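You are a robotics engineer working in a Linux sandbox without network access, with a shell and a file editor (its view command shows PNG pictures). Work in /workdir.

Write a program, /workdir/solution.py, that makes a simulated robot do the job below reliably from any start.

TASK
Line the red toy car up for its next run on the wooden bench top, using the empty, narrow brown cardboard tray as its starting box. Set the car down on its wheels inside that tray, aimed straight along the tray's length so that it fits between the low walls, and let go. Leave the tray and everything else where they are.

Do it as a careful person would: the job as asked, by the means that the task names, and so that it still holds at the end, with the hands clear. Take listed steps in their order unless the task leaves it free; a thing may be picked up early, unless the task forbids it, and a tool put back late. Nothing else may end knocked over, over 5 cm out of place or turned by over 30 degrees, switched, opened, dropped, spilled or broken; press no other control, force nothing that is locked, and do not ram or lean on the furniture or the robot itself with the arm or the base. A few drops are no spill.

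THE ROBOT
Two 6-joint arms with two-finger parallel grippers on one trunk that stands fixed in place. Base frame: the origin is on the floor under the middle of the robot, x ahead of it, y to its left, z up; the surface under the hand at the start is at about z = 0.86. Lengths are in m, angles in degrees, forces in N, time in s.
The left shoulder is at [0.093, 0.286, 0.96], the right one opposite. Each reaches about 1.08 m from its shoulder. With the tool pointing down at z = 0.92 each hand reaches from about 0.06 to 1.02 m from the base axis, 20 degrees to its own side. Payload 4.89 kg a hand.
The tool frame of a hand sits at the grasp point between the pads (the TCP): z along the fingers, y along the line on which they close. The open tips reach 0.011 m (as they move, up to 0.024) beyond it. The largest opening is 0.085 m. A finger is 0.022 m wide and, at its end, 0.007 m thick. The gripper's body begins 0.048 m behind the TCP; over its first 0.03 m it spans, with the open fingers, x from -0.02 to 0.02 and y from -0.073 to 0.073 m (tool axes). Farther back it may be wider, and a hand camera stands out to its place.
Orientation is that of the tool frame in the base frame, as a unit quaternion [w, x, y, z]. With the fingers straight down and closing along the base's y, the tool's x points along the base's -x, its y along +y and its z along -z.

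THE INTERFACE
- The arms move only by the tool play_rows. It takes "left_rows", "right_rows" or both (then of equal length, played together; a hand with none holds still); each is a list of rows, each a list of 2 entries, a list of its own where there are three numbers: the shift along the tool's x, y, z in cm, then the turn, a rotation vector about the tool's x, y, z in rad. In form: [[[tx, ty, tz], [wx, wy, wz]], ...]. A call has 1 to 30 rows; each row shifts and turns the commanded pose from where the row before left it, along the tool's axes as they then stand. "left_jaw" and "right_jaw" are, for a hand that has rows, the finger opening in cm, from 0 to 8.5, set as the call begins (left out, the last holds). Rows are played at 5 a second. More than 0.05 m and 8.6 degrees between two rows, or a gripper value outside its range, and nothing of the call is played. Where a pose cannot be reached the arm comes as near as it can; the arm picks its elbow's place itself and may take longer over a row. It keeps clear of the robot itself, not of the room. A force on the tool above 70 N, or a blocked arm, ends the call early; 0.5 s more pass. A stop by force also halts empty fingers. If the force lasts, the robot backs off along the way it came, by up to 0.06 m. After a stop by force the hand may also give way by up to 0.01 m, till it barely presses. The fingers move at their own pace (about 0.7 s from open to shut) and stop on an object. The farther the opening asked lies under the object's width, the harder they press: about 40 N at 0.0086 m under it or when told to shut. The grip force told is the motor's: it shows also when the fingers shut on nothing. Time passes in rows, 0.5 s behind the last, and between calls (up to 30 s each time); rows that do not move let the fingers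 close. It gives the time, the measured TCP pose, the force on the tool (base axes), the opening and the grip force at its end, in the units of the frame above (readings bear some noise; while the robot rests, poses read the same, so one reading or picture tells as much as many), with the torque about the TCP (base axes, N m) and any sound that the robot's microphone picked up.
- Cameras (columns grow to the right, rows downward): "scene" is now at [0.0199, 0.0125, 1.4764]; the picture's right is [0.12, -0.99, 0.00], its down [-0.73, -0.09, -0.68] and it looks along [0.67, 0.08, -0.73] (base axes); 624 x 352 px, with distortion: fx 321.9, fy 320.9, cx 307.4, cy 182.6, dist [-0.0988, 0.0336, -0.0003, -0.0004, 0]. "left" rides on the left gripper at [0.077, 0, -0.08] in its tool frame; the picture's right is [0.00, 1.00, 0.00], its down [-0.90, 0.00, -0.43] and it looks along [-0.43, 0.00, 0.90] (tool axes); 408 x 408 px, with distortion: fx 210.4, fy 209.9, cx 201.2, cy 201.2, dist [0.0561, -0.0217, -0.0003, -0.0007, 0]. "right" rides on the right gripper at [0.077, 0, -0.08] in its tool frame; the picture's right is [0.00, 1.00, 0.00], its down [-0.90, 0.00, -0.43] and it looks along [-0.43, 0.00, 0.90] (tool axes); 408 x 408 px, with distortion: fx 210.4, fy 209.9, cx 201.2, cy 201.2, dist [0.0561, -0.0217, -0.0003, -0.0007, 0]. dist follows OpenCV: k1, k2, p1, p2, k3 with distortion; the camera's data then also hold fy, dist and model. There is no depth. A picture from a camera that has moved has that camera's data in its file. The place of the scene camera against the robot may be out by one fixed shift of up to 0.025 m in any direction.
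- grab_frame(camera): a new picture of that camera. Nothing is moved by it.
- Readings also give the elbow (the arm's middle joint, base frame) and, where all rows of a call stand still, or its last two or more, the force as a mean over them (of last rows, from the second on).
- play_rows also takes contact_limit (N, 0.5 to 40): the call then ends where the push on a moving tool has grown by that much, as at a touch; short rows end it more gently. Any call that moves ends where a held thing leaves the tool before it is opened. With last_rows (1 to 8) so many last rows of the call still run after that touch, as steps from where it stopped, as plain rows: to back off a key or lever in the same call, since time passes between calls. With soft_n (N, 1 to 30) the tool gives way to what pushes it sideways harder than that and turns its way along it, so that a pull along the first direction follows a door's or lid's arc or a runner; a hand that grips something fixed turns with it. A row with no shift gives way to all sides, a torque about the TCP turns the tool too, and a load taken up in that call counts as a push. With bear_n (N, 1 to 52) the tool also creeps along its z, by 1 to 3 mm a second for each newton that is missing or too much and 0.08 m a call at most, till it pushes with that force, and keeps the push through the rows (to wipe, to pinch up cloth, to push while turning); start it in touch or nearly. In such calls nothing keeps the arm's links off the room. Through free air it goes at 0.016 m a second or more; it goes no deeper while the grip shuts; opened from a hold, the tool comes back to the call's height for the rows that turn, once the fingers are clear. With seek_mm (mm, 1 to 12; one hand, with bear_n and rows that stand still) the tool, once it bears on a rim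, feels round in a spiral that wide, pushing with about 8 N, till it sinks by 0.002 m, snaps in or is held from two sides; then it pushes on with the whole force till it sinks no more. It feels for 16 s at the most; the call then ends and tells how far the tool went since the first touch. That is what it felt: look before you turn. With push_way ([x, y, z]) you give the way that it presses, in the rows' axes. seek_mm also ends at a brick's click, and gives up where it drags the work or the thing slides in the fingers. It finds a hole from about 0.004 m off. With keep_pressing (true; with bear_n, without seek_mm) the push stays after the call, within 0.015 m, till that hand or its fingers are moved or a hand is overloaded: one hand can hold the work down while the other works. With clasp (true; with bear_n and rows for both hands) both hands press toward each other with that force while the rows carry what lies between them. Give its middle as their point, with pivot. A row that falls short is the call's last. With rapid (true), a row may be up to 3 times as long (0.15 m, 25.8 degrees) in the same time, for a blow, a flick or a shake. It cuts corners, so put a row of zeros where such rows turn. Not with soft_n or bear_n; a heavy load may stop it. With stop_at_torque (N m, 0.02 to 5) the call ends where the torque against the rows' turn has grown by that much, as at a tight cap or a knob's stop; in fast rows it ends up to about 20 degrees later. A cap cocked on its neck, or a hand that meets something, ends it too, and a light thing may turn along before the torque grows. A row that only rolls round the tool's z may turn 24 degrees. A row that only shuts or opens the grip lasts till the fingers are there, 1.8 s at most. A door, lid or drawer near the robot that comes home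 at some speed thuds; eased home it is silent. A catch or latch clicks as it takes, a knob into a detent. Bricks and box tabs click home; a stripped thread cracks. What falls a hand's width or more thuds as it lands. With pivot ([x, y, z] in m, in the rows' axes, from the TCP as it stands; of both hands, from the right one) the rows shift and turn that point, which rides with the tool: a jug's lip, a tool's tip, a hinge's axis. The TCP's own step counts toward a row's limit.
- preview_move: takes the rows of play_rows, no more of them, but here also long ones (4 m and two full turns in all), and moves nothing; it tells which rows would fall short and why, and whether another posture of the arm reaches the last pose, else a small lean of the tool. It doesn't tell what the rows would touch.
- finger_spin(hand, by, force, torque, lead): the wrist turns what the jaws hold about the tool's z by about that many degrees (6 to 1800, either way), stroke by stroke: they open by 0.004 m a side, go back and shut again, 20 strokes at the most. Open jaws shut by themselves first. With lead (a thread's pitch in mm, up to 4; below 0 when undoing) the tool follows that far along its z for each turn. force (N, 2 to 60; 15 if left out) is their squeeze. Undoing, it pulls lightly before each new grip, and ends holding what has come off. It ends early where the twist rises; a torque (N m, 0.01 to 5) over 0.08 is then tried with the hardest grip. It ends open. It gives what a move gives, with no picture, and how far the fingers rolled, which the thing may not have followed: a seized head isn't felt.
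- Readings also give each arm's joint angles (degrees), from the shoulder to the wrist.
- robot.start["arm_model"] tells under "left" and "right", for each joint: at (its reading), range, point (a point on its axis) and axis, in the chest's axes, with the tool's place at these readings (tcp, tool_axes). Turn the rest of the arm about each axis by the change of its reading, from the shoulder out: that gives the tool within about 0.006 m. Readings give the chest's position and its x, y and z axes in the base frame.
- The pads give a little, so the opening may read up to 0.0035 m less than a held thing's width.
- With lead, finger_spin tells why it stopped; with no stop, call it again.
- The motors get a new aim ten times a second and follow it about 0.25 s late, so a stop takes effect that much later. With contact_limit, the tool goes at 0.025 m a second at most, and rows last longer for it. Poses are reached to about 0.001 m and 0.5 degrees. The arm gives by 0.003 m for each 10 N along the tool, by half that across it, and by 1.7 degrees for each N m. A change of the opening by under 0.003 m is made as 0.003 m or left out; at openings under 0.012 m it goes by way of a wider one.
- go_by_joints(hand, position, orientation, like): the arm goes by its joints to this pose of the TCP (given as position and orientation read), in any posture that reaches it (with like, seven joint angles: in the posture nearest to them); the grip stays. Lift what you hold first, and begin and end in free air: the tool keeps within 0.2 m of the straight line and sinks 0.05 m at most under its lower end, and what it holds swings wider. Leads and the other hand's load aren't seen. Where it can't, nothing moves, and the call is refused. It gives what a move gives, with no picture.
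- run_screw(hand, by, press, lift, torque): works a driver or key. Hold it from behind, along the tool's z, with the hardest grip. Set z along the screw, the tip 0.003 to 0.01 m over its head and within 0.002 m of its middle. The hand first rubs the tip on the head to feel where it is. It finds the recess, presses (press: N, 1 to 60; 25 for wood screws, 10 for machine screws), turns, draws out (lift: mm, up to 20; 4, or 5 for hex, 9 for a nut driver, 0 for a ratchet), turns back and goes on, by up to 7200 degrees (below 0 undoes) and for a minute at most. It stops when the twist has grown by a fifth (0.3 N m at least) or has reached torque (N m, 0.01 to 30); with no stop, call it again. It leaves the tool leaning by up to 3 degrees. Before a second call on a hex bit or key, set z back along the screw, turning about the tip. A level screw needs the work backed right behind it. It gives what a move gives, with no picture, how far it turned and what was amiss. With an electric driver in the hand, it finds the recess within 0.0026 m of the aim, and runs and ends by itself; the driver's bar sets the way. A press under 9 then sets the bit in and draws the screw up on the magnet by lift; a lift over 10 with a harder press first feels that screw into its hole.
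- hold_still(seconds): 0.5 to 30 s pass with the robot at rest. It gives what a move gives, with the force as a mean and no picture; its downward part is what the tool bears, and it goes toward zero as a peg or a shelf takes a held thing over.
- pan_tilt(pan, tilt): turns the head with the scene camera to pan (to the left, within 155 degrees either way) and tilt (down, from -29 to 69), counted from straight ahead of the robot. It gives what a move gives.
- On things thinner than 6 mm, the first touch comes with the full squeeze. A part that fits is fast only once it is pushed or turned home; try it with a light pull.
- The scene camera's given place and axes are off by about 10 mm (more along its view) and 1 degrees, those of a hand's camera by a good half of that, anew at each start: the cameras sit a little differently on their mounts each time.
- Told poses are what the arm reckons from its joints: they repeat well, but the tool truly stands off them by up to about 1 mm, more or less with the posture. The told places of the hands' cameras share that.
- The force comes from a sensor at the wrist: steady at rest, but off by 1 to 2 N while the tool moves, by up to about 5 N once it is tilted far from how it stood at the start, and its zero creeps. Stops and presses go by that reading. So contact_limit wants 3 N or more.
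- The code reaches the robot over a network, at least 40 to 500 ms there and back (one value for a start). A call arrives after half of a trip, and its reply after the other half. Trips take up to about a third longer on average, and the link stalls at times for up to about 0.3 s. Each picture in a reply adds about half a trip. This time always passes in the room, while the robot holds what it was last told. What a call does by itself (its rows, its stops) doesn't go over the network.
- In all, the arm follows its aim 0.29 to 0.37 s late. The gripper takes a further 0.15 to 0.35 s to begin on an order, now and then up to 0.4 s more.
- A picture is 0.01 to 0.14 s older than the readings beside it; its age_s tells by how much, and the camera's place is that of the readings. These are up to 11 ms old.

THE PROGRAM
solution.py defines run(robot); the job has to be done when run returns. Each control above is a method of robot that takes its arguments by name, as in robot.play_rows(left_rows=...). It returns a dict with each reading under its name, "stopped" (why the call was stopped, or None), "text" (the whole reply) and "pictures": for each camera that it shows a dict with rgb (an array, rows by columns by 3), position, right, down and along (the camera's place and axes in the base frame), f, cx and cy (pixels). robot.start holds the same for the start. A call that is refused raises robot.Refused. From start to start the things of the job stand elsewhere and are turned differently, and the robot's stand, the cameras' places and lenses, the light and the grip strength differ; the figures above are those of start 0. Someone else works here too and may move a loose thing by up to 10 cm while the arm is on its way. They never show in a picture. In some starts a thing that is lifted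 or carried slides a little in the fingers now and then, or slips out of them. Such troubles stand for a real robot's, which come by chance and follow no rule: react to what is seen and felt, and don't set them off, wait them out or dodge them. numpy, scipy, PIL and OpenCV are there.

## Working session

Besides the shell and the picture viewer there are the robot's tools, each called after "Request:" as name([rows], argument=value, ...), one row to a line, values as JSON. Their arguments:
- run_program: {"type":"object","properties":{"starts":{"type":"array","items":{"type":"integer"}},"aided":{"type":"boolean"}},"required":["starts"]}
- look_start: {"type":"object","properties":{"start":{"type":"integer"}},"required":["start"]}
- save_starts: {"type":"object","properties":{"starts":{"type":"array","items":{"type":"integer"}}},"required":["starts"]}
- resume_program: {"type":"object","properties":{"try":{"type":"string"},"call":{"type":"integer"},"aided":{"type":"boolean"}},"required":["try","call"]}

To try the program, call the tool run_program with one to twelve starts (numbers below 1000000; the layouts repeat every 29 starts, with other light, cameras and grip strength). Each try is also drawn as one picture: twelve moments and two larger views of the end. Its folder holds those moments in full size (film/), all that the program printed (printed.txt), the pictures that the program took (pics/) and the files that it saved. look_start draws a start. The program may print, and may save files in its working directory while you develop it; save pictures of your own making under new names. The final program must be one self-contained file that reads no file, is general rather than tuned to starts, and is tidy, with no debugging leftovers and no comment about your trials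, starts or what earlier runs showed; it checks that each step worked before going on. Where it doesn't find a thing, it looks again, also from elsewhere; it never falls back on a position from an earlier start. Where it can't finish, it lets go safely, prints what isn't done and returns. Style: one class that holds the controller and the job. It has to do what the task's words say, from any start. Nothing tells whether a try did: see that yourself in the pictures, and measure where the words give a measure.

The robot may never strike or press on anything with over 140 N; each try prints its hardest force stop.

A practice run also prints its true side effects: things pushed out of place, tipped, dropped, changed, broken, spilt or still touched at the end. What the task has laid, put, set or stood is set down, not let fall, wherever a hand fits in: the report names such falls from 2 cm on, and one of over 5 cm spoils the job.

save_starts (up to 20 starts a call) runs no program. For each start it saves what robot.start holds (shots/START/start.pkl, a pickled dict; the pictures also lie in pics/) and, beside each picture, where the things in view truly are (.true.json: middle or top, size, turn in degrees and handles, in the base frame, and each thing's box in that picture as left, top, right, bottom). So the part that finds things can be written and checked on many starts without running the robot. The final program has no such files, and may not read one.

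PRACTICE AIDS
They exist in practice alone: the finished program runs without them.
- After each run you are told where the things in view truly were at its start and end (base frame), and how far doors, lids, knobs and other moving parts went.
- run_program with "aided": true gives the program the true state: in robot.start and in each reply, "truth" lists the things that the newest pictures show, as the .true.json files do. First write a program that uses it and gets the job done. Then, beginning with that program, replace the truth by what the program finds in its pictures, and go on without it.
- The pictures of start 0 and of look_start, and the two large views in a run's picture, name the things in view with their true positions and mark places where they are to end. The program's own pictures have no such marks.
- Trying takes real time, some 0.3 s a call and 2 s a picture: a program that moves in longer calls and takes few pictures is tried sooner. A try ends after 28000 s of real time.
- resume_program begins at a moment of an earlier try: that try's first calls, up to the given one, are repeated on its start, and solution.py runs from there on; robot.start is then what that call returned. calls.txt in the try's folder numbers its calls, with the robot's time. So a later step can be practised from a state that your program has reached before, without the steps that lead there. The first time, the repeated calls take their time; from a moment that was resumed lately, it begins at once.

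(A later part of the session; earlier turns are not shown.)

View /tmp/m0.png

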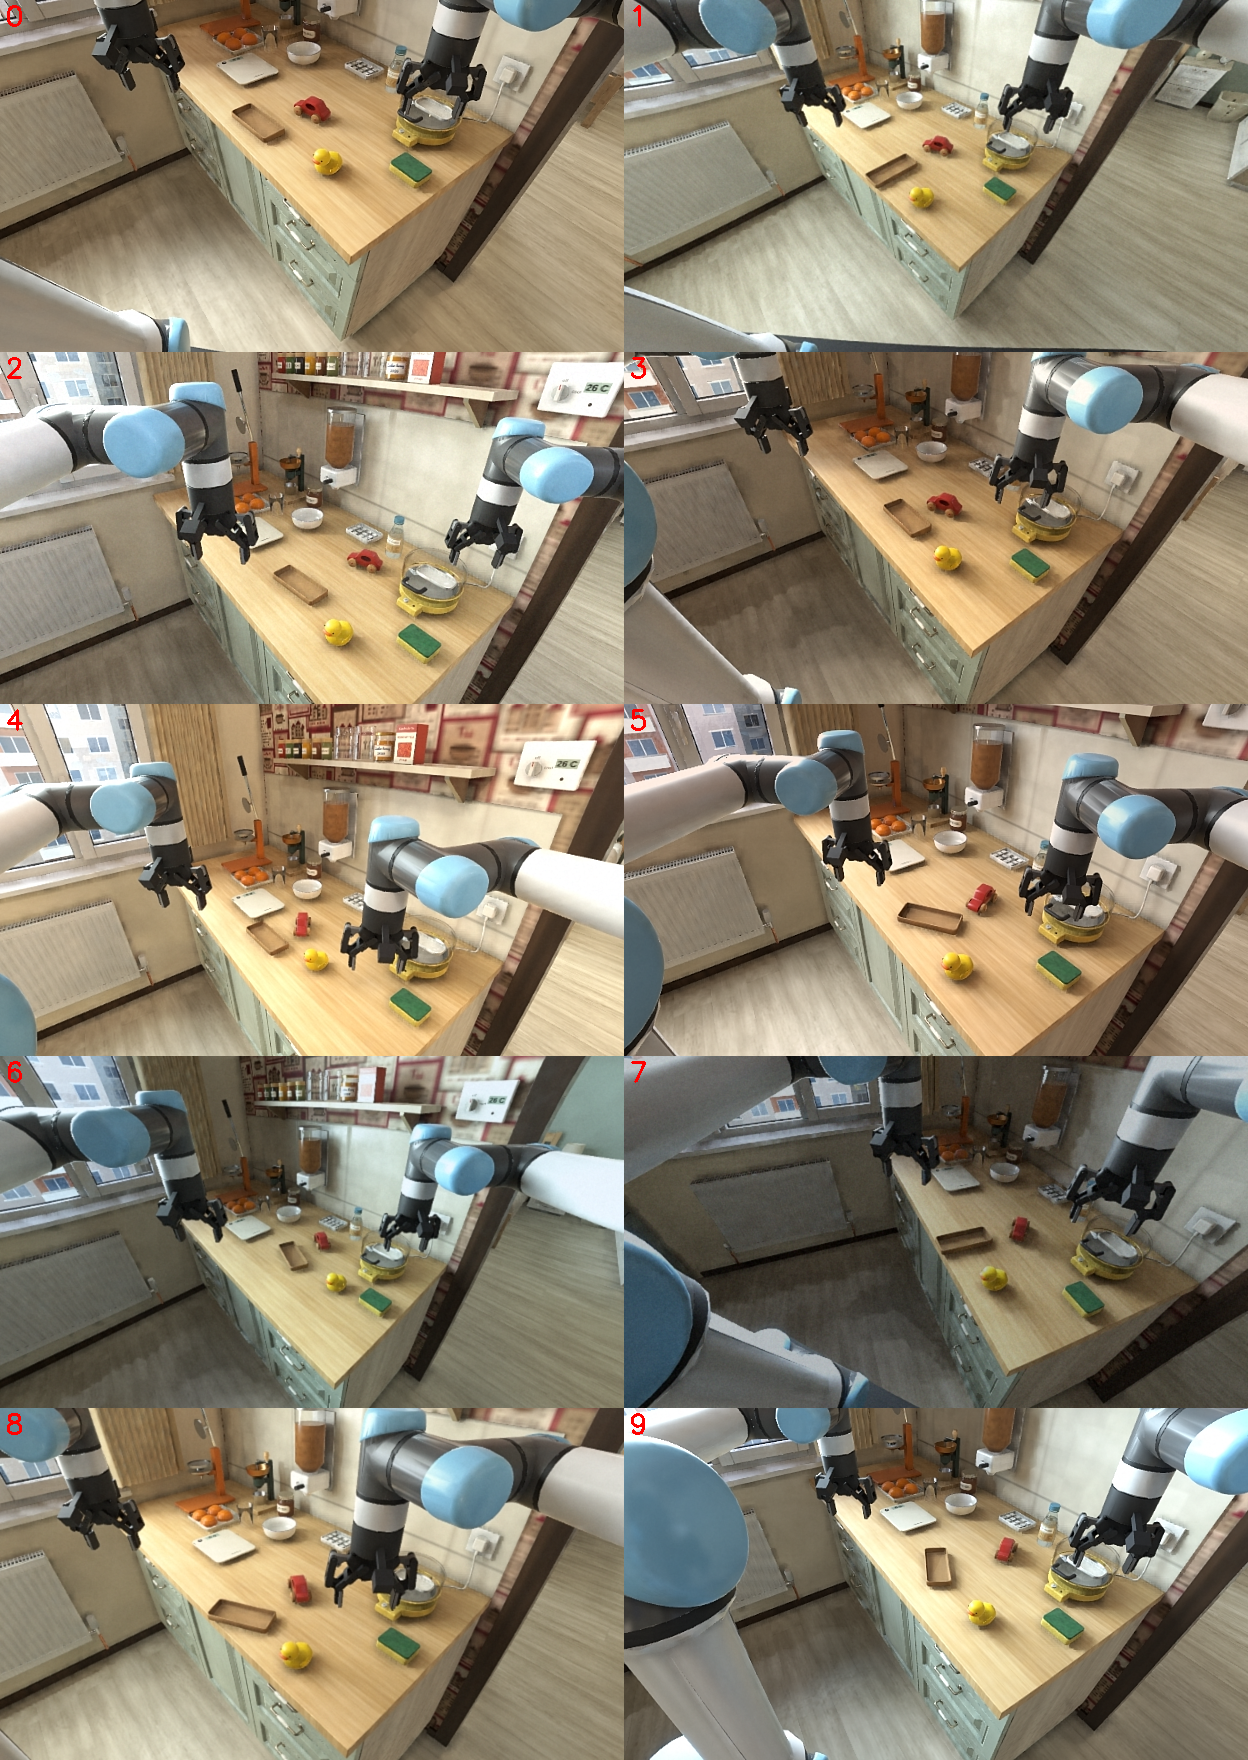

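View /tmp/m1.png

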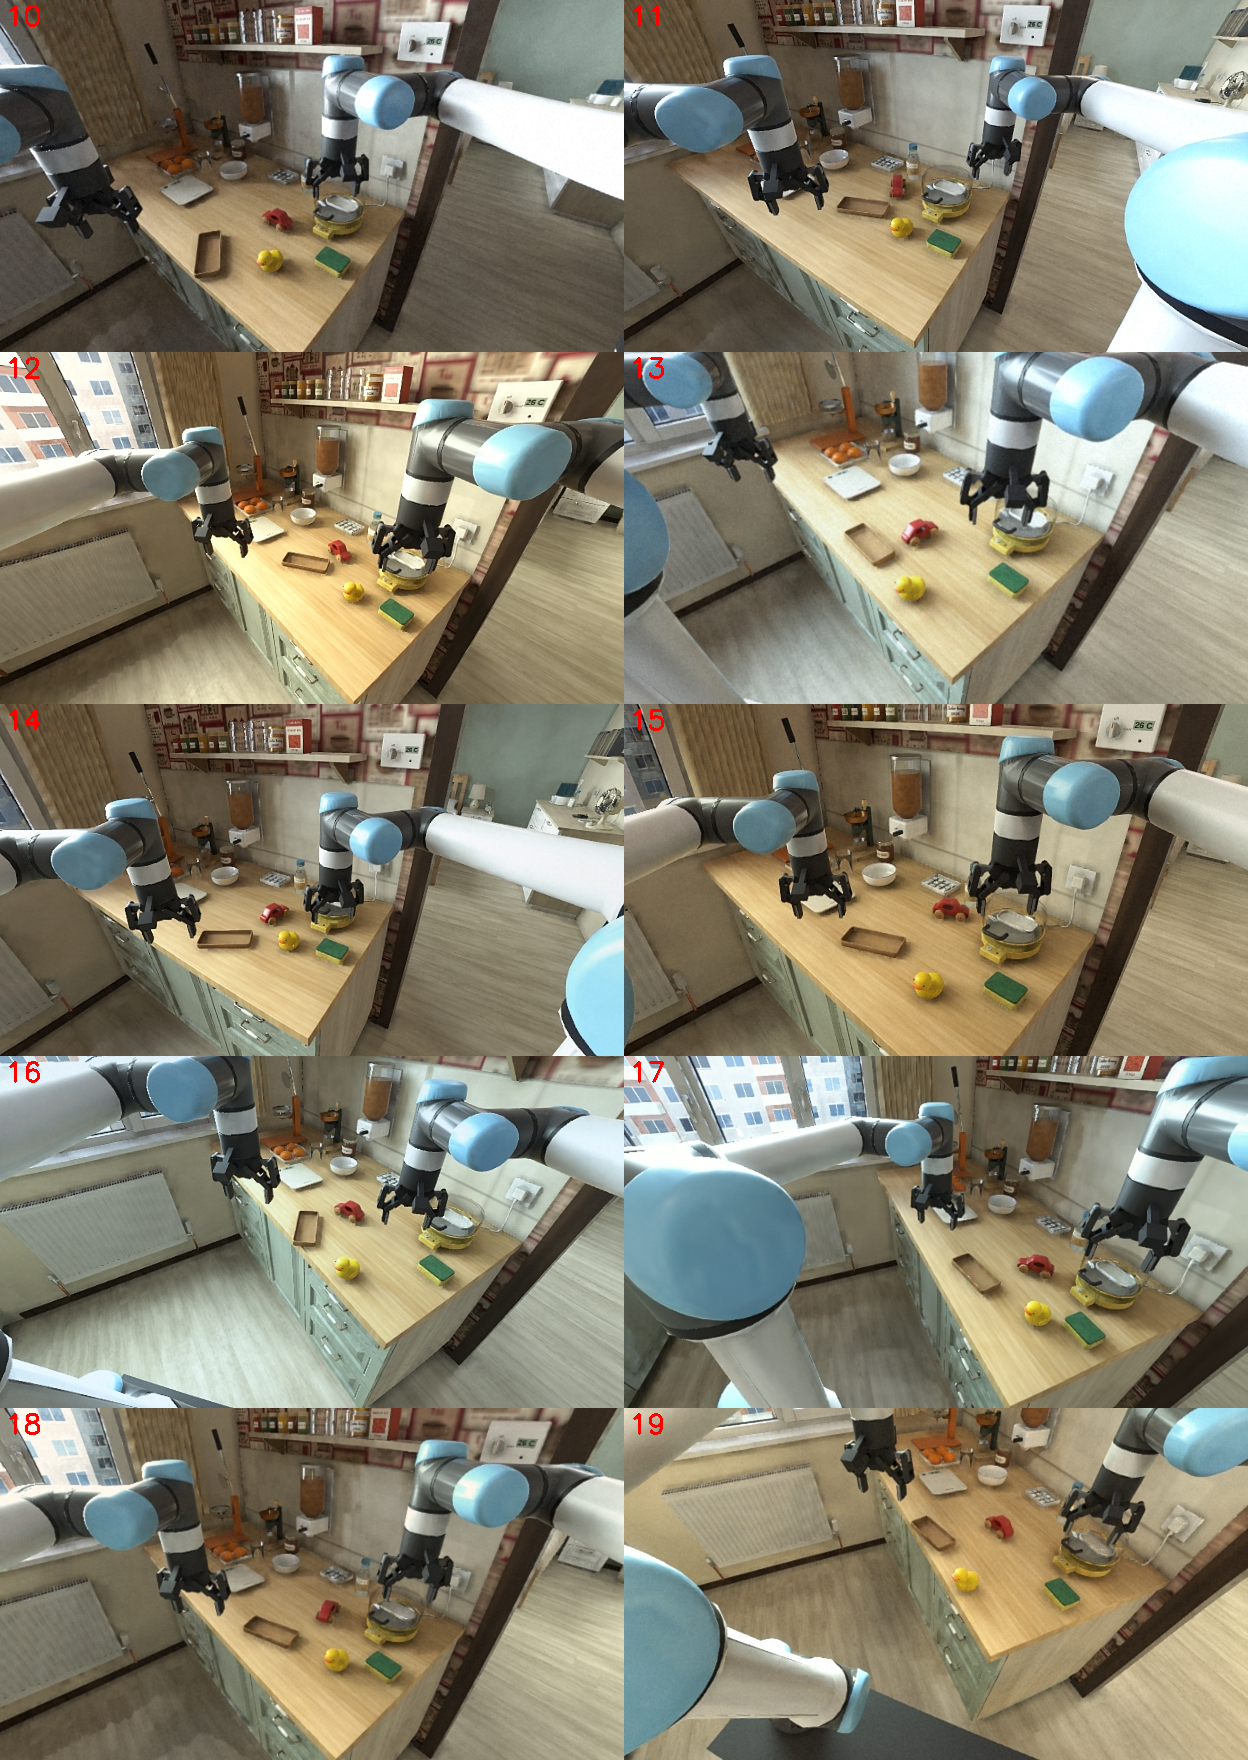

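View /tmp/m2.png

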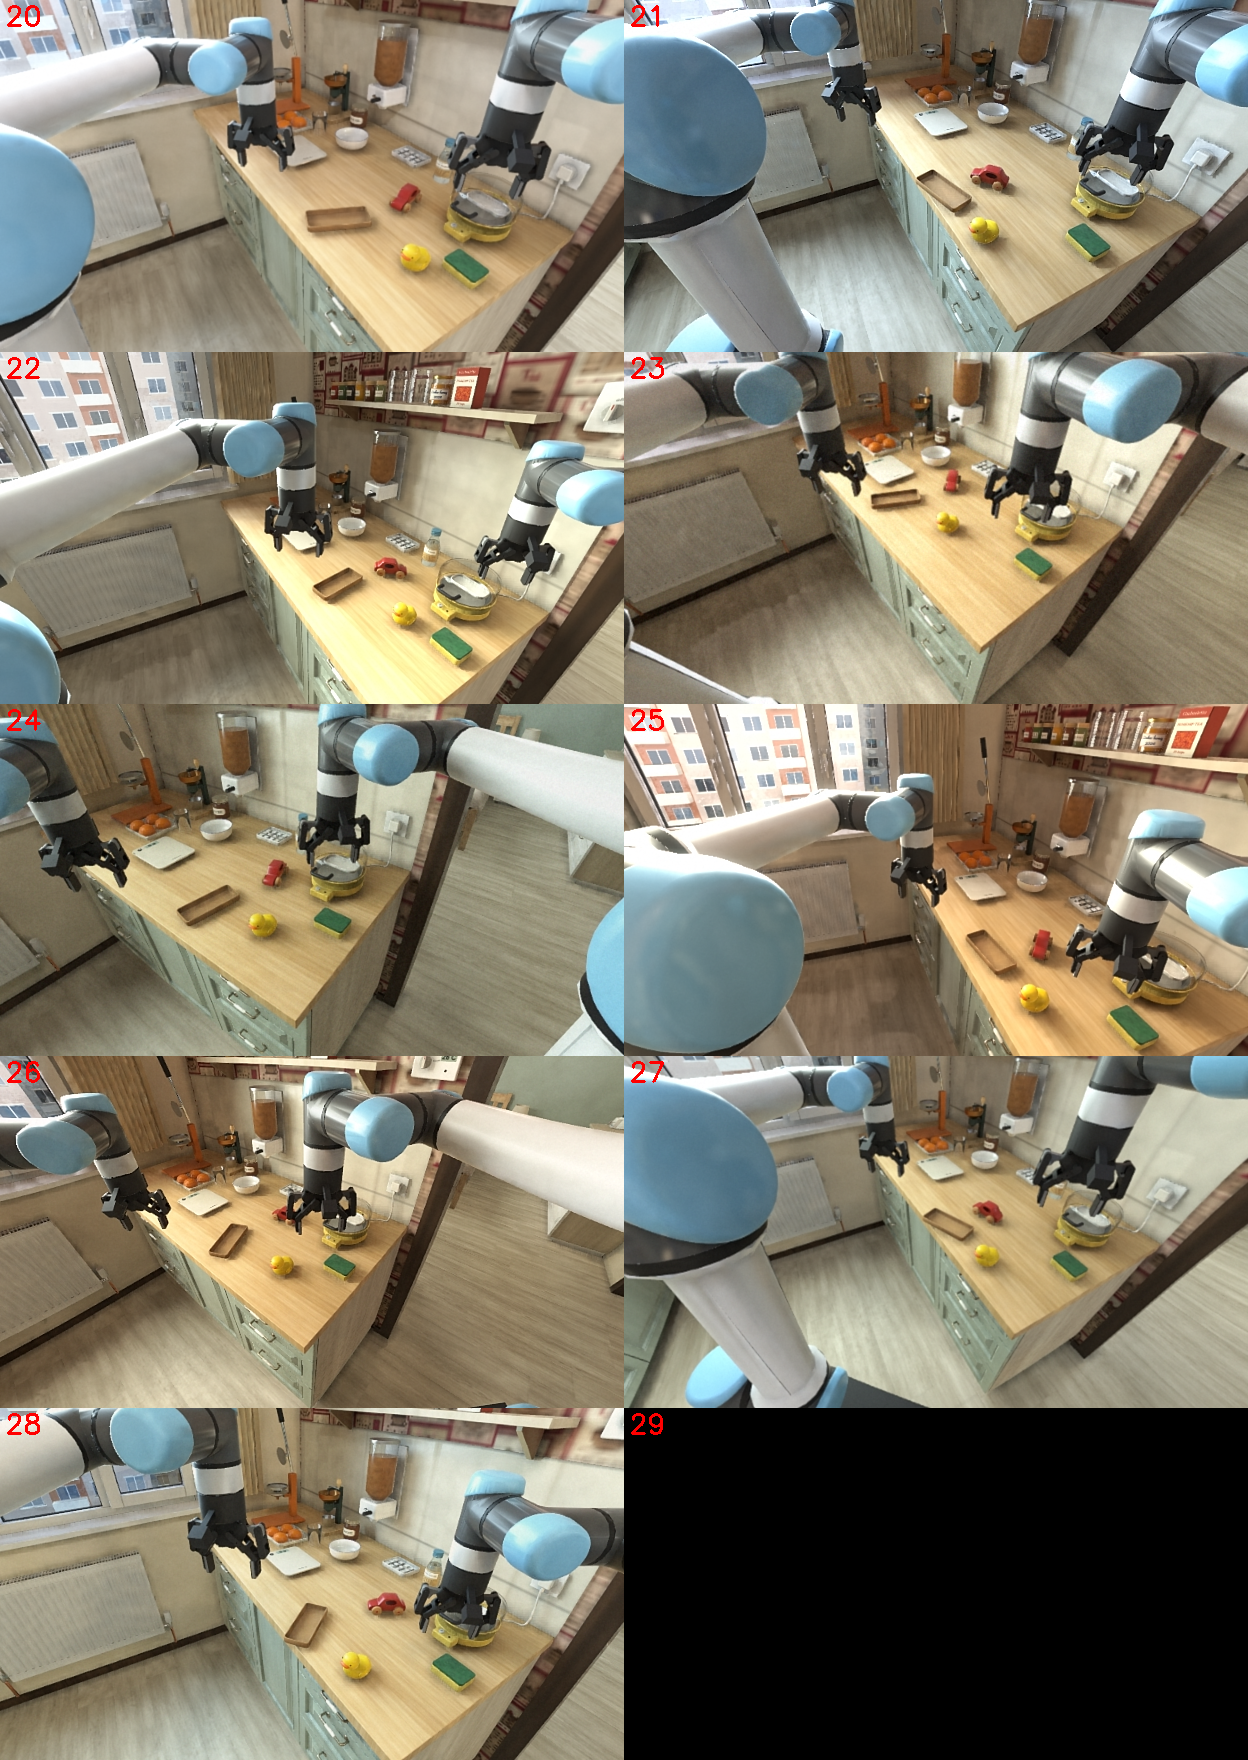

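```bash
mkdir -p /workdir/dev; cd /workdir; cat > dev/common.py <<'E'
import pickle,json,numpy as np
def load(i):
    s=pickle.load(open(f'/workdir/shots/{i}/start.pkl','rb'))
    t={}
    for c in ['left','right','scene']:
        for th in json.load(open(f'/workdir/shots/{i}/pics/000_{c}.true.json'))['things']:
            if 'centre' in th: t[th['name']]=th
            elif 'top' in th: t[th['name']+' top']=th
    return s,t
E
cd dev; python3 -c "
from common import *
for i in range(29):
    s,t=load(i)
    c=np.array(t['toy car']['centre'][:2]); y=t['toy car']['yaw']
    tr=t.get('egg tray top')
    out=f'{i:2d} '
    for h,b in (('L',[.06,.42]),('R',[.06,-.42])):
        d=c-b; a=np.degrees(np.arctan2(d[1],d[0]))
        out+=f'{h} car r={np.linalg.norm(d):.3f} rel={(y-a+90)%180-90:5.0f} '
        if tr:
            d=np.array(tr['top'][:2])-b; a=np.degrees(np.arctan2(d[1],d[0]))
            out+=f'tray r={np.linalg.norm(d):.3f} rel={(tr[\"yaw\"]-a+90)%180-90:5.0f} | '
    if tr: out+=f' d={np.linalg.norm(c-tr[\"top\"][:2]):.3f}'
    for n in ('rubber duck','egg boiler lid'): out+=f' {n[:3]} {np.linalg.norm(c-t[n][\"centre\"][:2]):.3f}' if n in t else ''
    p=s['pictures']
    print(out, p['left']['f'],p['left']['rgb'].shape[:2],p['scene']['f'])
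s,t=load(2); print(t.keys())
s,t=load(7); print(s['arm_model']['left']); print(s['pictures']['left']['position']-s['left_position'],s['pictures']['left']['along'])
"
```

```text
 0 L car r=0.872 rel=   79 tray r=0.759 rel=   58 | R car r=0.987 rel=   25 tray r=1.032 rel=    4 |  d=0.180 rub 0.256 egg 0.355 210.4 (408, 408) 321.9
 1 L car r=0.886 rel=  -81 tray r=0.688 rel=  -26 | R car r=0.899 rel=   43 tray r=0.883 rel=  -89 |  d=0.219 rub 0.292 egg 0.278 210.4 (408, 408) 235.7
 2 L car r=1.024 rel=  -84 tray r=0.801 rel=   71 | R car r=0.964 rel=   46 tray r=0.940 rel=   14 |  d=0.260 rub 0.359 egg 0.240 210.4 (408, 408) 304.1
 3 L car r=0.863 rel=  -88 tray r=0.749 rel=   63 | R car r=0.929 rel=   36 tray r=0.937 rel=    4 |  d=0.141 rub 0.264 egg 0.335 210.4 (408, 408) 290.3
 4 L car r=0.891 rel=   19 tray r=0.787 rel=   55 | R car r=1.051 rel=  -31 tray r=1.066 rel=    4 |  d=0.147 rub 0.213 egg 0.435 210.4 (408, 408) 281.8
 5 L car r=0.907 rel=    1 tray r=0.742 rel=  -79 | R car r=0.918 rel=  -54 tray r=0.908 rel=   41 |  d=0.188 rub 0.307 egg 0.281 210.4 (408, 408) 322.1
 6 L car r=1.020 rel=   42 tray r=0.872 rel=   46 | R car r=1.010 rel=   -7 tray r=0.974 rel=   -8 |  d=0.165 rub 0.300 egg 0.302 210.4 (408, 408) 236.4
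 7 L car r=0.834 rel=   29 tray r=0.645 rel=  -30 | R car r=0.892 rel=  -30 tray r=0.894 rel=   87 |  d=0.216 rub 0.279 egg 0.289 210.4 (408, 408) 260.0
 8 L car r=0.857 rel=   38 tray r=0.683 rel=   89 | R car r=0.923 rel=  -18 tray r=0.921 rel=   28 |  d=0.203 rub 0.283 egg 0.333 210.4 (408, 408) 316.5
 9 L car r=0.991 rel=   16 tray r=0.779 rel=   33 | R car r=0.958 rel=  -35 tray r=0.959 rel=  -23 |  d=0.263 rub 0.344 egg 0.257 210.4 (408, 408) 295.5
10 L car r=0.849 rel=   78 tray r=0.637 rel=   25 | R car r=0.850 rel=   18 tray r=0.891 rel=  -39 |  d=0.264 rub 0.206 egg 0.229 210.4 (408, 408) 252.2
11 L car r=1.031 rel=   19 tray r=0.882 rel=  -89 | R car r=0.948 rel=  -31 tray r=0.924 rel=   36 |  d=0.171 rub 0.254 egg 0.215 210.4 (408, 408) 263.2
12 L car r=0.982 rel=   63 tray r=0.854 rel=  -81 | R car r=0.963 rel=   12 tray r=0.963 rel=   44 |  d=0.159 rub 0.254 egg 0.271 210.4 (408, 408) 244.4
13 L car r=0.770 rel=  -25 tray r=0.668 rel=   59 | R car r=0.869 rel=  -86 tray r=0.935 rel=   -1 |  d=0.167 rub 0.236 egg 0.324 210.4 (408, 408) 296.4
14 L car r=0.976 rel=  -27 tray r=0.793 rel=  -80 | R car r=0.911 rel=  -79 tray r=0.913 rel=   42 |  d=0.222 rub 0.185 egg 0.230 210.4 (408, 408) 267.9
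15 L car r=1.051 rel=  -76 tray r=0.812 rel=   89 | R car r=0.969 rel=   55 tray r=0.959 rel=   33 |  d=0.292 rub 0.359 egg 0.230 210.4 (408, 408) 328.7
16 L car r=0.905 rel=   82 tray r=0.739 rel=   24 | R car r=0.963 rel=   29 tray r=0.947 rel=  -35 |  d=0.190 rub 0.311 egg 0.365 210.4 (408, 408) 262.8
17 L car r=0.851 rel=  -61 tray r=0.674 rel=   73 | R car r=0.847 rel=   60 tray r=0.876 rel=    9 |  d=0.218 rub 0.226 egg 0.224 210.4 (408, 408) 267.7
18 L car r=0.935 rel=    6 tray r=0.739 rel=   85 | R car r=0.901 rel=  -48 tray r=0.908 rel=   25 |  d=0.236 rub 0.256 egg 0.234 210.4 (408, 408) 274.7
19 L car r=0.855 rel=   72 tray r=0.682 rel=   64 | R car r=0.967 rel=   18 tray r=1.019 rel=    9 |  d=0.253 rub 0.323 egg 0.316 210.4 (408, 408) 270.7
20 L car r=0.986 rel=    0 tray r=0.773 rel=  -45 | R car r=0.908 rel=  -52 tray r=0.884 rel=   74 |  d=0.241 rub 0.263 egg 0.216 210.4 (408, 408) 324.0
21 L car r=0.794 rel=  -73 tray r=0.657 rel=   77 | R car r=0.892 rel=   47 tray r=0.905 rel=   14 |  d=0.164 rub 0.237 egg 0.362 210.4 (408, 408) 283.1
22 L car r=0.984 rel=  -62 tray r=0.794 rel=  -17 | R car r=0.963 rel=   67 tray r=0.948 rel=  -74 |  d=0.225 rub 0.251 egg 0.268 210.4 (408, 408) 269.9
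23 L car r=1.029 rel=   17 tray r=0.841 rel=  -60 | R car r=1.089 rel=  -30 tray r=1.089 rel=   71 |  d=0.252 rub 0.280 egg 0.402 210.4 (408, 408) 277.4
24 L car r=0.947 rel=    2 tray r=0.742 rel=  -35 | R car r=0.895 rel=  -52 tray r=0.910 rel=   85 |  d=0.253 rub 0.262 egg 0.215 210.4 (408, 408) 297.9
25 L car r=0.841 rel=   25 tray r=0.699 rel=   70 | R car r=0.898 rel=  -32 tray r=0.915 rel=    9 |  d=0.175 rub 0.240 egg 0.321 210.4 (408, 408) 284.7
26 L car r=0.983 rel=   80 tray r=0.772 rel=   -4 | R car r=0.962 rel=   29 tray r=0.968 rel=  -60 |  d=0.265 rub 0.314 egg 0.267 210.4 (408, 408) 246.1
27 L car r=0.860 rel=   83 tray r=0.712 rel=   87 | R car r=0.914 rel=   27 tray r=0.907 rel=   26 |  d=0.169 rub 0.245 210.4 (408, 408) 244.2
28 L car r=0.967 rel=  -49 tray r=0.735 rel=   11 | R car r=0.918 rel=   79 tray r=0.924 rel=  -49 |  d=0.281 rub 0.309 egg 0.248 210.4 (408, 408) 302.9
dict_keys(['toy car', 'egg tray top', 'egg boiler lid', 'sponge', 'egg boiler start button', 'egg boiler', 'egg boiler plug', 'rubber duck', 'egg boiler cord', 'lid'])
{'at': [-3.92, -12.12, 0.0, 91.97, 79.85, 90.02, -3.93], 'range': [[-170.0, 170.0], [-95.0, 112.0], [0.0, 0.0], [2.0, 164.0], [-66.0, 273.0], [-170.0, 170.0], [-175.0, 175.0]], 'point': [[0.06, 0.42, 0.0], [0.0694, 0.2823, 0.0], [0.0694, 0.2823, 0.0], [-0.0285, 0.4069, 0.4155], [0.3564, 0.4333, 0.4846], [0.3651, 0.3066, 0.4846], [0.4649, 0.3134, 0.3846]], 'axis': [[0.0, 0.0, -1.0], [-0.0683, 0.9977, 0.0], [0.0, 0.0, 0.0], [-0.0683, 0.9977, 0.0], [0.0683, -0.9977, 0.0], [0.9977, 0.0683, -0.0001], [0.0001, -0.0003, 1.0]], 'slides': [False, False, False, False, False, False, False], 'tcp': [0.4648, 0.3135, 0.2425], 'tool_axes': [[-1.0, 0.0001, 0.0001], [0.0001, 1.0, 0.0003], [-0.0001, 0.0003, -1.0]]}
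[-0.0781  0.0016  0.0805] [ 0.4295  0.0016 -0.903 ]
```

```bash
cd /workdir; cat > solution.py <<'E'
import numpy as np, pickle
from scipy.spatial.transform import Rotation as Rot

def rot_of(q): return Rot.from_quat([q[1],q[2],q[3],q[0]]).as_matrix()
def tool_rot(yaw,pitch=0.0):
    return Rot.from_euler('ZY',[yaw,-pitch],degrees=True).as_matrix()@np.diag([-1.,1,-1])

class Job:
    def __init__(s,robot):
        s.r=robot; s.last=robot.start; s.log=[]
    def pose(s,h): return np.array(s.last[h+'_position']),rot_of(s.last[h+'_orientation'])
    def move(s,h,p,R,step=0.03,**kw):
        p0,R0=s.pose(h); p=np.array(p)
        w=Rot.from_matrix(R0.T@R).as_rotvec()
        n=max(1,int(np.ceil(max(np.linalg.norm(p-p0)/step,np.degrees(np.linalg.norm(w))/8))))
        rows=[]
        for k in range(n):
            Rk=R0@Rot.from_rotvec(w*k/n).as_matrix()
            rows.append([(Rk.T@(p-p0)/n*100).tolist(),(w/n).tolist()])
        s.last=s.r.play_rows(**{h+'_rows':rows},**kw)
        p1,R1=s.pose(h)
        print('move',np.round(p,3),'err mm',np.round((p1-p)*1000,1),'deg',np.round(np.degrees(Rot.from_matrix(R.T@R1).as_rotvec()),2),s.last['stopped'],list(s.last.get('pictures',{})),s.last['time'],s.last[h+'_joint angles'])
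    def snap(s,h,tag):
        f=s.r.grab_frame(camera=h)
        s.log.append(dict(tag=tag,frame=f,last={k:v for k,v in s.last.items() if k!='pictures'}))
        return f

def run(robot):
    j=Job(robot)
    T={t['name']:t for t in robot.start['truth'] if 'centre' in t}
    car=np.array(T['toy car']['centre']); cy=T['toy car']['yaw']; cy=(cy+90)%180-90
    tray=np.array(T['egg tray']['centre']); ty=T['egg tray']['yaw']; ty=(ty+90)%180-90
    h='left'
    j.move(h,[tray[0],tray[1],1.08],tool_rot(0)); print(j.last['text']); f=j.snap(h,'t0'); print(f['text']); print(f.keys())
    j.move(h,[tray[0],tray[1],0.98],tool_rot(ty)); j.snap(h,'t1')
    j.move(h,[car[0],car[1],1.03],tool_rot(cy)); j.snap(h,'c0')
    j.move(h,[car[0],car[1],0.96],tool_rot(cy)); j.snap(h,'c1')
    j.move(h,[car[0],car[1],0.96],tool_rot(cy-45)); j.snap(h,'c2')
    j.move(h,[car[0],car[1],0.96],tool_rot(cy-90)); j.snap(h,'c3')
    j.move(h,[car[0],car[1],0.96],tool_rot(cy-180)); j.snap(h,'c4')
    j.move(h,[car[0],car[1],0.96],tool_rot(cy-90));
    j.move(h,[car[0],car[1],0.96],tool_rot(cy));
    j.move(h,[car[0],car[1],0.905],tool_rot(cy),step=0.015); j.snap(h,'c5')
    j.move(h,[car[0],car[1],0.905],tool_rot(cy),left_jaw=0); j.last=robot.hold_still(seconds=1);j.snap(h,'c6'); print(j.last['text'])
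    j.move(h,[car[0],car[1],0.945],tool_rot(cy),step=0.015); j.snap(h,'c7'); print(j.last['text'])
    j.move(h,[tray[0],tray[1],0.945],tool_rot(ty),step=0.02); j.snap(h,'c8')
    j.move(h,[tray[0],tray[1],0.90],tool_rot(ty),step=0.003,contact_limit=4); j.snap(h,'c9'); print(j.last['text'])
    p,R=j.pose(h)
    j.move(h,p,R,left_jaw=6.0); j.last=robot.hold_still(seconds=1)
    j.move(h,p+[0,0,0.1],R); j.snap(h,'c10')
    pickle.dump(j.log,open('log.pkl','wb'))
E
```

```text
(no output)
```

Request:
run_program(starts=[0], aided=true)

```text
start 0: the program ran to its end; ended at 45 s after 31 calls; force stops 0; side effects: none; picture: runs/003_start0/film.png
truly, at the start (base frame, m): toy car middle [0.881, 0.127, 0.891], turned 59.0 degrees; egg tray top [0.808, 0.291, 0.864], turned 48.0 degrees; sponge middle [0.646, -0.165, 0.876]; rubber duck middle [0.634, 0.059, 0.898], turned 135.0 degrees; egg boiler start button middle [0.788, -0.149, 0.894], slid to -0.0 (shut 0.0, open 0.002); egg boiler lid middle [0.849, -0.227, 0.974], turned to -0.0 degrees (shut 0.0, open 105.0); egg boiler middle [0.849, -0.226, 0.897], turned -135.0 degrees; egg tray middle [0.808, 0.291, 0.871], turned 48.0 degrees
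truly, at the end (base frame, m): toy car middle [0.809, 0.291, 0.895], turned 48.0 degrees; egg tray top [0.808, 0.291, 0.864], turned 49.0 degrees; egg tray middle [0.808, 0.291, 0.871], turned 49.0 degrees; sponge middle [0.646, -0.165, 0.876]; rubber duck middle [0.634, 0.059, 0.898], turned 135.0 degrees; egg boiler start button middle [0.788, -0.149, 0.894], slid to -0.0 (shut 0.0, open 0.002); egg boiler lid middle [0.849, -0.227, 0.974], turned to -0.0 degrees (shut 0.0, open 105.0); kitchen scale middle [1.153, 0.417, 0.869], turned 135.0 degrees; egg boiler middle [0.849, -0.226, 0.897], turned -135.0 degrees
truly, parts that move: egg boiler start button slides from 0 (shut) to 2 (open) mm: -0 at the start, -0 to -0 on the way, -0 at the end; egg boiler lid turns from 0 (shut) to 105 (open) degrees: -0 at the start, -0 to -0 on the way, -0 at the end; right bench top drawer slides from 0 (shut) to 520 (open) mm: 0 at the start, 0 to 0 on the way, 0 at the end
.2 0. ] deg [0.24 0.27 0.02] None [] 32.2 [10.7, 60.3, 0.0, 27.3, 87.7, 89.7, 69.7]
time: 32.2
left_position: [0.8814, 0.1272, 0.945]
left_orientation: [-0.001, -0.492, 0.87, -0.003]
left_wrist_force: [0.1, 0.2, -1.7]
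left_moment: [-0.03, 0.02, -0.01]
left_finger_gap: 0.038
left_grip_force: 39.6
left_joint angles: [10.7, 60.3, 0.0, 27.3, 87.7, 89.7, 69.7]
left_elbow: [0.421, 0.345, 1.17]
right_position: [0.5434, -0.1384, 1.131]
right_orientation: [0.0, 0.0, 1.0, 0.0]
right_wrist_force: [1.1, 0.2, 0.0]
right_moment: [-0.04, 0.17, 0.01]
right_finger_gap: 0.0853
right_grip_force: 0.1
right_joint angles: [16.4, 6.9, 0.0, 84.4, 91.3, 90.0, 16.4]
right_elbow: [0.107, -0.3989, 1.3819]
left joints allow a turn about the tool's z of: [240.0, -100.0]
chest position: [0.0001, 0.0001, 0.96]
chest axes: [[1.0, 0.0, -0.0001], [0.0, 1.0, 0.0], [0.0001, 0.0, 1.0]]
head pan, tilt: [6.8, 47.3]
move [0.808 0.291 0.945] err mm [-0.2  0.   0.9] deg [ 0.09 -0.21 -0.01] None [] 35.2 [-0.4, 39.0, 0.0, 66.1, 105.4, 90.1, 47.6]
move [0.808 0.291 0.9  ] err mm [0.3 0.2 9. ] deg [ 0.05 -0.1  -0.01] stopped in row 15 (left hand): the force on the tool changed by as much as was asked; the commanded pose now lies on the row's line, as far along as the tool got [] 39.2 [-0.4, 40.8, 0.0, 68.8, 109.6, 90.1, 47.6]
time: 39.2
left_position: [0.8083, 0.2912, 0.909]
left_orientation: [0.001, -0.407, 0.914, 0.0]
left_wrist_force: [-0.1, -0.2, 1.1]
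left_moment: [0.0, 0.05, 0.01]
left_finger_gap: 0.038
left_grip_force: 39.7
left_joint angles: [-0.4, 40.8, 0.0, 68.8, 109.6, 90.1, 47.6]
left_elbow: [0.338, 0.4149, 1.2821]
right_position: [0.5433, -0.1384, 1.131]
right_orientation: [0.0, 0.0, 1.0, 0.0]
right_wrist_force: [0.5, -0.1, 0.6]
right_moment: [0.02, 0.08, -0.01]
right_finger_gap: 0.0853
right_grip_force: 0.1
right_joint angles: [16.4, 6.9, 0.0, 84.4, 91.3, 90.0, 16.4]
right_elbow: [0.107, -0.3989, 1.3819]
left joints allow a turn about the tool's z of: [220.0, -120.0]
chest position: [0.0, 0.0001, 0.96]
chest axes: [[1.0, 0.0, 0.0], [0.0, 1.0, 0.0], [0.0, 0.0, 1.0]]
head pan, tilt: [6.8, 47.3]
stopped in row 15 (left hand): the force on the tool changed by as much as was asked; the commanded pose now lies on the row's line, as far along as the tool got
move [0.808 0.291 0.909] err mm [0. 0. 0.] deg [0. 0. 0.] None [] 40.9 [-0.4, 40.7, 0.0, 68.8, 109.6, 90.1, 47.6]
move [0.808 0.291 1.009] err mm [-0.3  0.1 -0. ] deg [-0.1  -0.05  0.  ] None [] 44.3 [-0.4, 37.3, 0.0, 59.6, 97.1, 90.1, 47.6]
```

```bash
cd /workdir/runs/003_start0; ls . pics; grep -E '^move' printed.txt | cut -c1-200; python3 -c "
import pickle,cv2,numpy as np
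L=pickle.load(open('log.pkl','rb'))
print(L[0]['frame'].keys(), L[0]['frame']['text'])
print(L[0]['last'].keys())
ims=[]
for e in L:
    im=e['frame']['pictures']['left']['rgb'][:,:,::-1].copy(); cv2.putText(im,e['tag'],(5,25),0,0.8,(0,0,255),2); ims.append(im)
cv2.imwrite('/tmp/a.png',np.vstack([np.hstack(ims[i:i+4]) for i in (1,5,9)]))
"
```

```text
.:
calls.txt
film
film.png
log.pkl
pics
printed.txt
solution.py

pics:
000_left.json
000_left.png
000_right.json
000_right.png
000_scene.json
000_scene.png
002_left.json
002_left.png
005_left.json
005_left.png
007_left.json
007_left.png
009_left.json
009_left.png
012_left.json
012_left.png
014_left.json
014_left.png
017_left.json
017_left.png
022_left.json
022_left.png
026_left.json
026_left.png
028_left.json
028_left.png
030_left.json
030_left.png
033_left.json
033_left.png
038_left.json
038_left.png
move [0.808 0.291 1.08 ] err mm [ 0.3 -0.5 -0.3] deg [0.   0.11 0.11] None [] 3.0 [-0.4, 37.2, 0.0, 49.4, 86.5, 90.0, -0.5]
move [0.808 0.291 0.98 ] err mm [0.3 0.8 0. ] deg [-0.15  0.06 -0.16] None [] 5.5 [-0.4, 38.1, 0.0, 62.6, 100.6, 90.1, 47.7]
move [0.881 0.127 1.03 ] err mm [-3.  -0.4 -0.8] deg [ 0.59 -0.59 -0.08] None [] 8.1 [10.9, 66.9, 0.0, 1.6, 69.3, 90.2, 70.0]
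move [0.881 0.127 0.96 ] err mm [1.  0.1 1.1] deg [-0.33  0.34  0.02] None [] 9.9 [10.7, 61.7, 0.0, 22.1, 83.4, 89.9, 69.8]
move [0.881 0.127 0.96 ] err mm [-0.1 -0.1 -0.2] deg [-0.16  0.33  0.33] None [] 12.2 [10.8, 61.3, 0.0, 23.1, 84.1, 90.1, 24.5]
move [0.881 0.127 0.96 ] err mm [ 0.2 -0.1 -0.3] deg [-0.14 -0.08 -0.15] None [] 14.6 [10.8, 60.7, 0.0, 24.4, 85.2, 90.1, -20.0]
move [0.881 0.127 0.96 ] err mm [ 0.  -0.1  0.3] deg [-0.14 -0.21  0.02] None [] 18.2 [10.7, 60.8, 0.0, 24.1, 84.9, 89.7, -110.2]
move [0.881 0.127 0.96 ] err mm [ 0.1 -0.1  0.6] deg [-0.17 -0.19 -0.15] None [] 21.7 [10.8, 60.6, 0.0, 24.6, 85.4, 90.1, -20.1]
move [0.881 0.127 0.96 ] err mm [ 0.  -0.3  0.3] deg [-0.16  0.04  0.08] None [] 25.1 [10.8, 61.0, 0.0, 23.7, 84.6, 90.1, 69.7]
move [0.881 0.127 0.905] err mm [ 0.3 -0.5 -0.3] deg [-0.1  -0.06  0.18] None [] 26.8 [10.8, 60.7, 0.0, 32.4, 93.0, 90.0, 69.6]
move [0.881 0.127 0.905] err mm [ 0.1  0.7 -0.1] deg [-0.1  -0.06 -0.33] None [] 28.8 [10.8, 60.6, 0.0, 32.6, 93.1, 90.0, 70.1]
move [0.881 0.127 0.945] err mm [0.4 0.2 0. ] deg [0.24 0.27 0.02] None [] 32.2 [10.7, 60.3, 0.0, 27.3, 87.7, 89.7, 69.7]
move [0.808 0.291 0.945] err mm [-0.2  0.   0.9] deg [ 0.09 -0.21 -0.01] None [] 35.2 [-0.4, 39.0, 0.0, 66.1, 105.4, 90.1, 47.6]
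move [0.808 0.291 0.9  ] err mm [0.3 0.2 9. ] deg [ 0.05 -0.1  -0.01] stopped in row 15 (left hand): the force on the tool changed by as much as was asked; the commanded pose now lies on the row's lin
move [0.808 0.291 0.909] err mm [0. 0. 0.] deg [0. 0. 0.] None [] 40.9 [-0.4, 40.7, 0.0, 68.8, 109.6, 90.1, 47.6]
move [0.808 0.291 1.009] err mm [-0.3  0.1 -0. ] deg [-0.1  -0.05  0.  ] None [] 44.3 [-0.4, 37.3, 0.0, 59.6, 97.1, 90.1, 47.6]
dict_keys(['stopped', 'text', 'taken', 'truth', 'pictures']) taken
dict_keys(['stopped', 'text', 'time', 'left_position', 'left_orientation', 'left_wrist_force', 'left_moment', 'left_finger_gap', 'left_grip_force', 'left_joint angles', 'left_elbow', 'right_position', 'right_orientation', 'right_wrist_force', 'right_moment', 'right_finger_gap', 'right_grip_force', 'right_joint angles', 'right_elbow', "left joints allow a turn about the tool's z of", 'chest position', 'chest axes', 'head pan, tilt', 'truth'])
```

View /tmp/a.png

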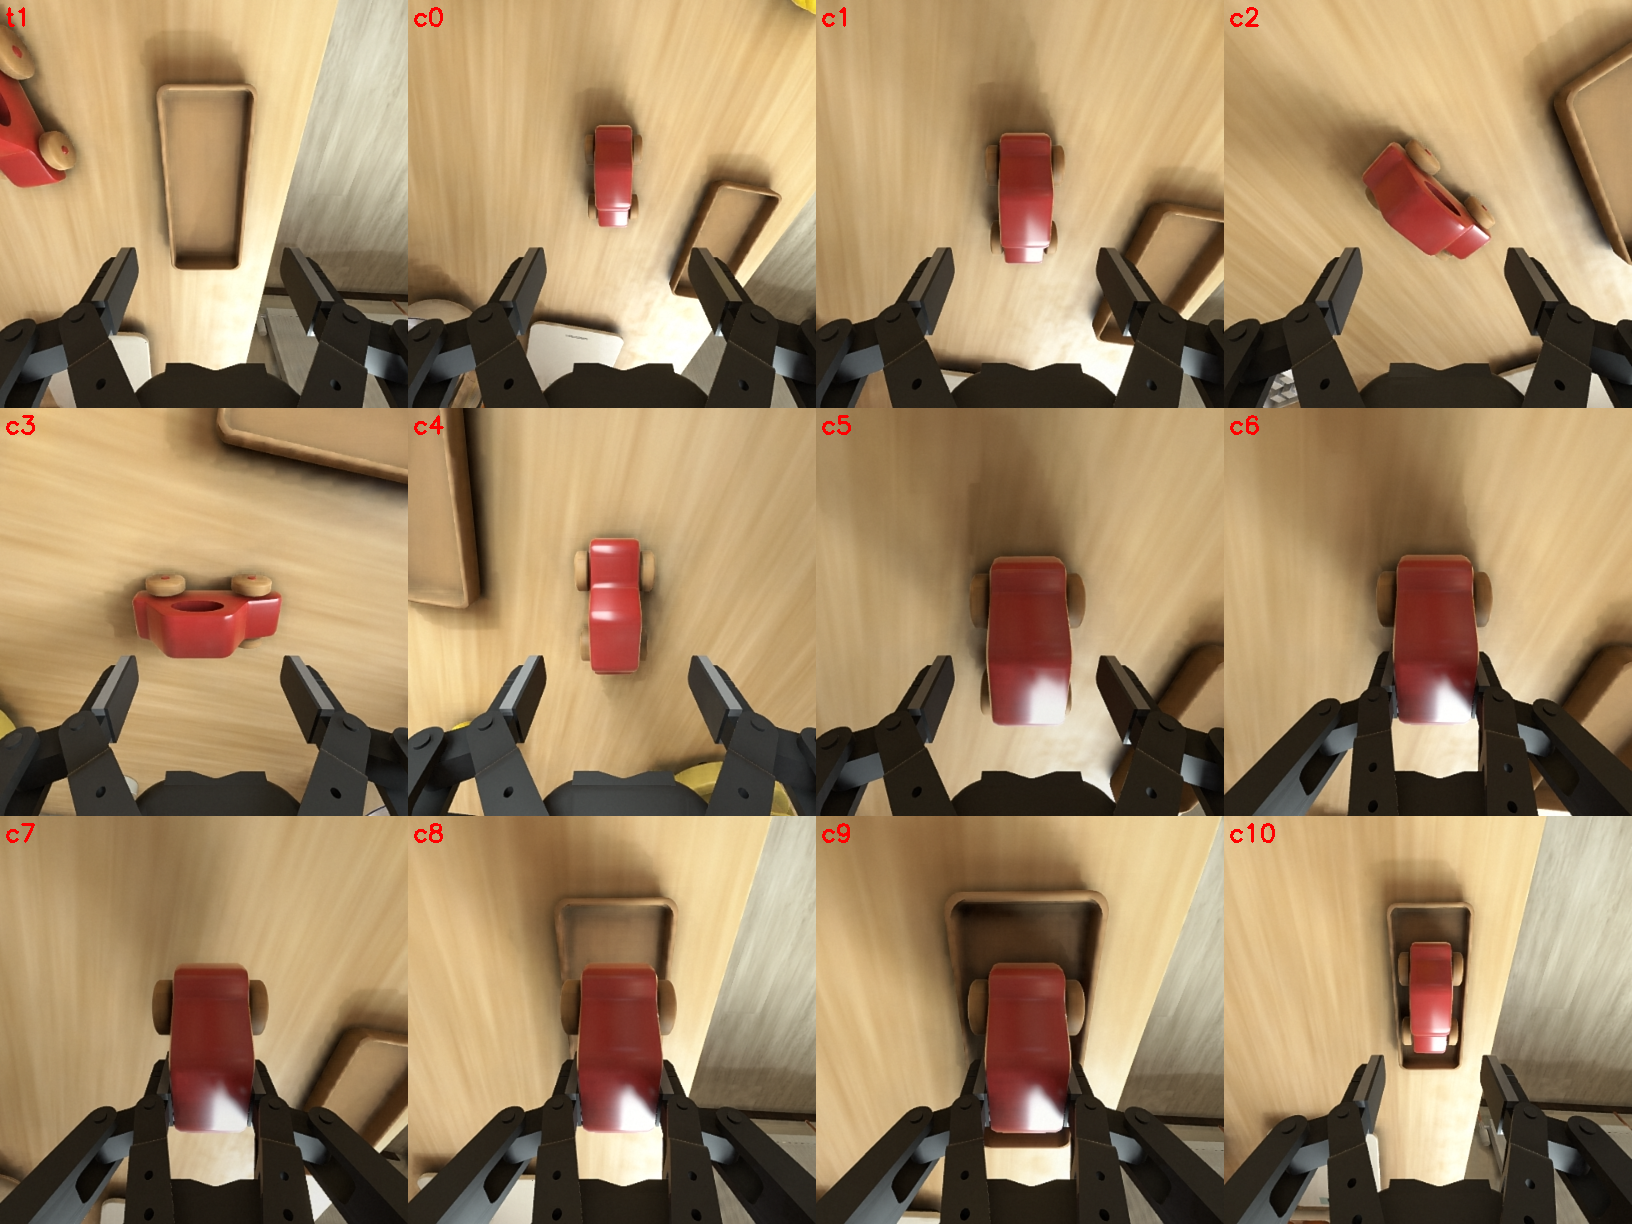

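```bash
cd /workdir; python3 - <<'E'
src=open('solution.py').read()
src=src[:src.index("def run(robot)")]
src=src.replace("print('move'","0 and print('move'")
src+='''
def run(robot):
    j=Job(robot)
    T={t['name']:t for t in robot.start['truth'] if 'centre' in t}
    car=np.array(T['toy car']['centre']); cy=T['toy car']['yaw']
    tray=np.array(T['egg tray']['centre']); ty=T['egg tray']['yaw']; ty=(ty+90)%180-90
    h='left'
    j.move('right',[0.40,-0.36,1.2],tool_rot(0))
    def view(c,yaw,pitch,dist,tag):
        R=tool_rot(yaw,pitch); ray=R@np.array([-0.30,0,0.95])
        p=c-dist*ray-R@np.array([0.077,0,-0.08]); p[2]=max(p[2],0.955)
        j.move(h,p,R); j.snap(h,tag)
    view(car,cy,0,0.25,'a')
    view(car,cy,0,0.16,'a')
    view(car,cy,30,0.19,'a')
    view(car,cy+45,30,0.19,'a')
    view(car,cy+90,35,0.20,'a')
    view(car,cy+90,0,0.16,'a')
    view(car,cy+135,20,0.19,'a')
    view(car,cy+180,20,0.19,'a')
    view(car,cy+180,-20,0.19,'a')
    view(car,cy+90,-15,0.2,'a')
    view(car,cy,-15,0.2,'a')
    view(car,cy-45,10,0.2,'a')
    view(car,cy-90,30,0.2,'a')
    view(tray,ty-90,0,0.2,'t')
    view(tray,ty-90,30,0.2,'t')
    view(tray,ty,30,0.22,'t')
    view(tray,ty,-15,0.2,'t')
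    view(tray,ty+45,0,0.2,'t')
    view(tray,ty+90,0,0.17,'t')
    pickle.dump(j.log,open('log.pkl','wb'))
'''
open('solution.py','w').write(src)
E
```

```text
(no output)
```

Request:
run_program(starts=[13], aided=true)

```text
start 13: the program ran to its end; ended at 49 s after 39 calls; force stops 0; side effects: none; picture: runs/004_start13/film.png
truly, at the start (base frame, m): toy car middle [0.759, 0.096, 0.891], turned -50.0 degrees; egg tray top [0.707, 0.255, 0.864], turned -135.0 degrees; sponge middle [0.575, -0.165, 0.876]; rubber duck middle [0.523, 0.099, 0.898], turned 135.0 degrees; egg boiler start button middle [0.718, -0.149, 0.894], slid to -0.0 (shut 0.0, open 0.002); egg tray middle [0.707, 0.255, 0.871], turned -135.0 degrees; egg boiler lid middle [0.778, -0.227, 0.974], turned to -0.0 degrees (shut 0.0, open 105.0); egg boiler middle [0.778, -0.226, 0.897], turned -135.0 degrees
truly, at the end (base frame, m): toy car middle [0.759, 0.096, 0.891], turned -50.0 degrees; egg tray top [0.707, 0.255, 0.864], turned -135.0 degrees; egg tray middle [0.707, 0.255, 0.871], turned -135.0 degrees; rubber duck middle [0.523, 0.099, 0.898], turned 135.0 degrees; right bench top drawer middle [0.691, -0.048, 0.704], slid to 0.0 (shut 0.0, open 0.52); sponge middle [0.575, -0.165, 0.876]; kitchen scale middle [1.082, 0.417, 0.869], turned 135.0 degrees
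truly, parts that move: egg boiler start button slides from 0 (shut) to 2 (open) mm: -0 at the start, -0 to -0 on the way, -0 at the end; egg boiler lid turns from 0 (shut) to 105 (open) degrees: -0 at the start, -0 to -0 on the way, -0 at the end; right bench top drawer slides from 0 (shut) to 520 (open) mm: 0 at the start, 0 to 0 on the way, 0 at the end; buckwheat dispenser crank turns from 0 (shut) to 360 (open) degrees: 0 at the start, 0 to 0 on the way, 0 at the end
```

```bash
cd /workdir/runs/004_start13; python3 -c "
import pickle,cv2,numpy as np
L=pickle.load(open('log.pkl','rb'))
ims=[]
for i in (2,3,4,7,12,13,14,16):
    im=L[i]['frame']['pictures']['left']['rgb'][30:270,70:350,::-1]; im=cv2.resize(im,None,fx=1.45,fy=1.45,interpolation=cv2.INTER_CUBIC); cv2.putText(im,str(i),(5,25),0,0.8,(0,0,255),2); ims.append(im)
cv2.imwrite('/tmp/a.png',np.vstack([np.hstack(ims[i:i+4]) for i in (0,4)]))
"
```

```text
(no output)
```

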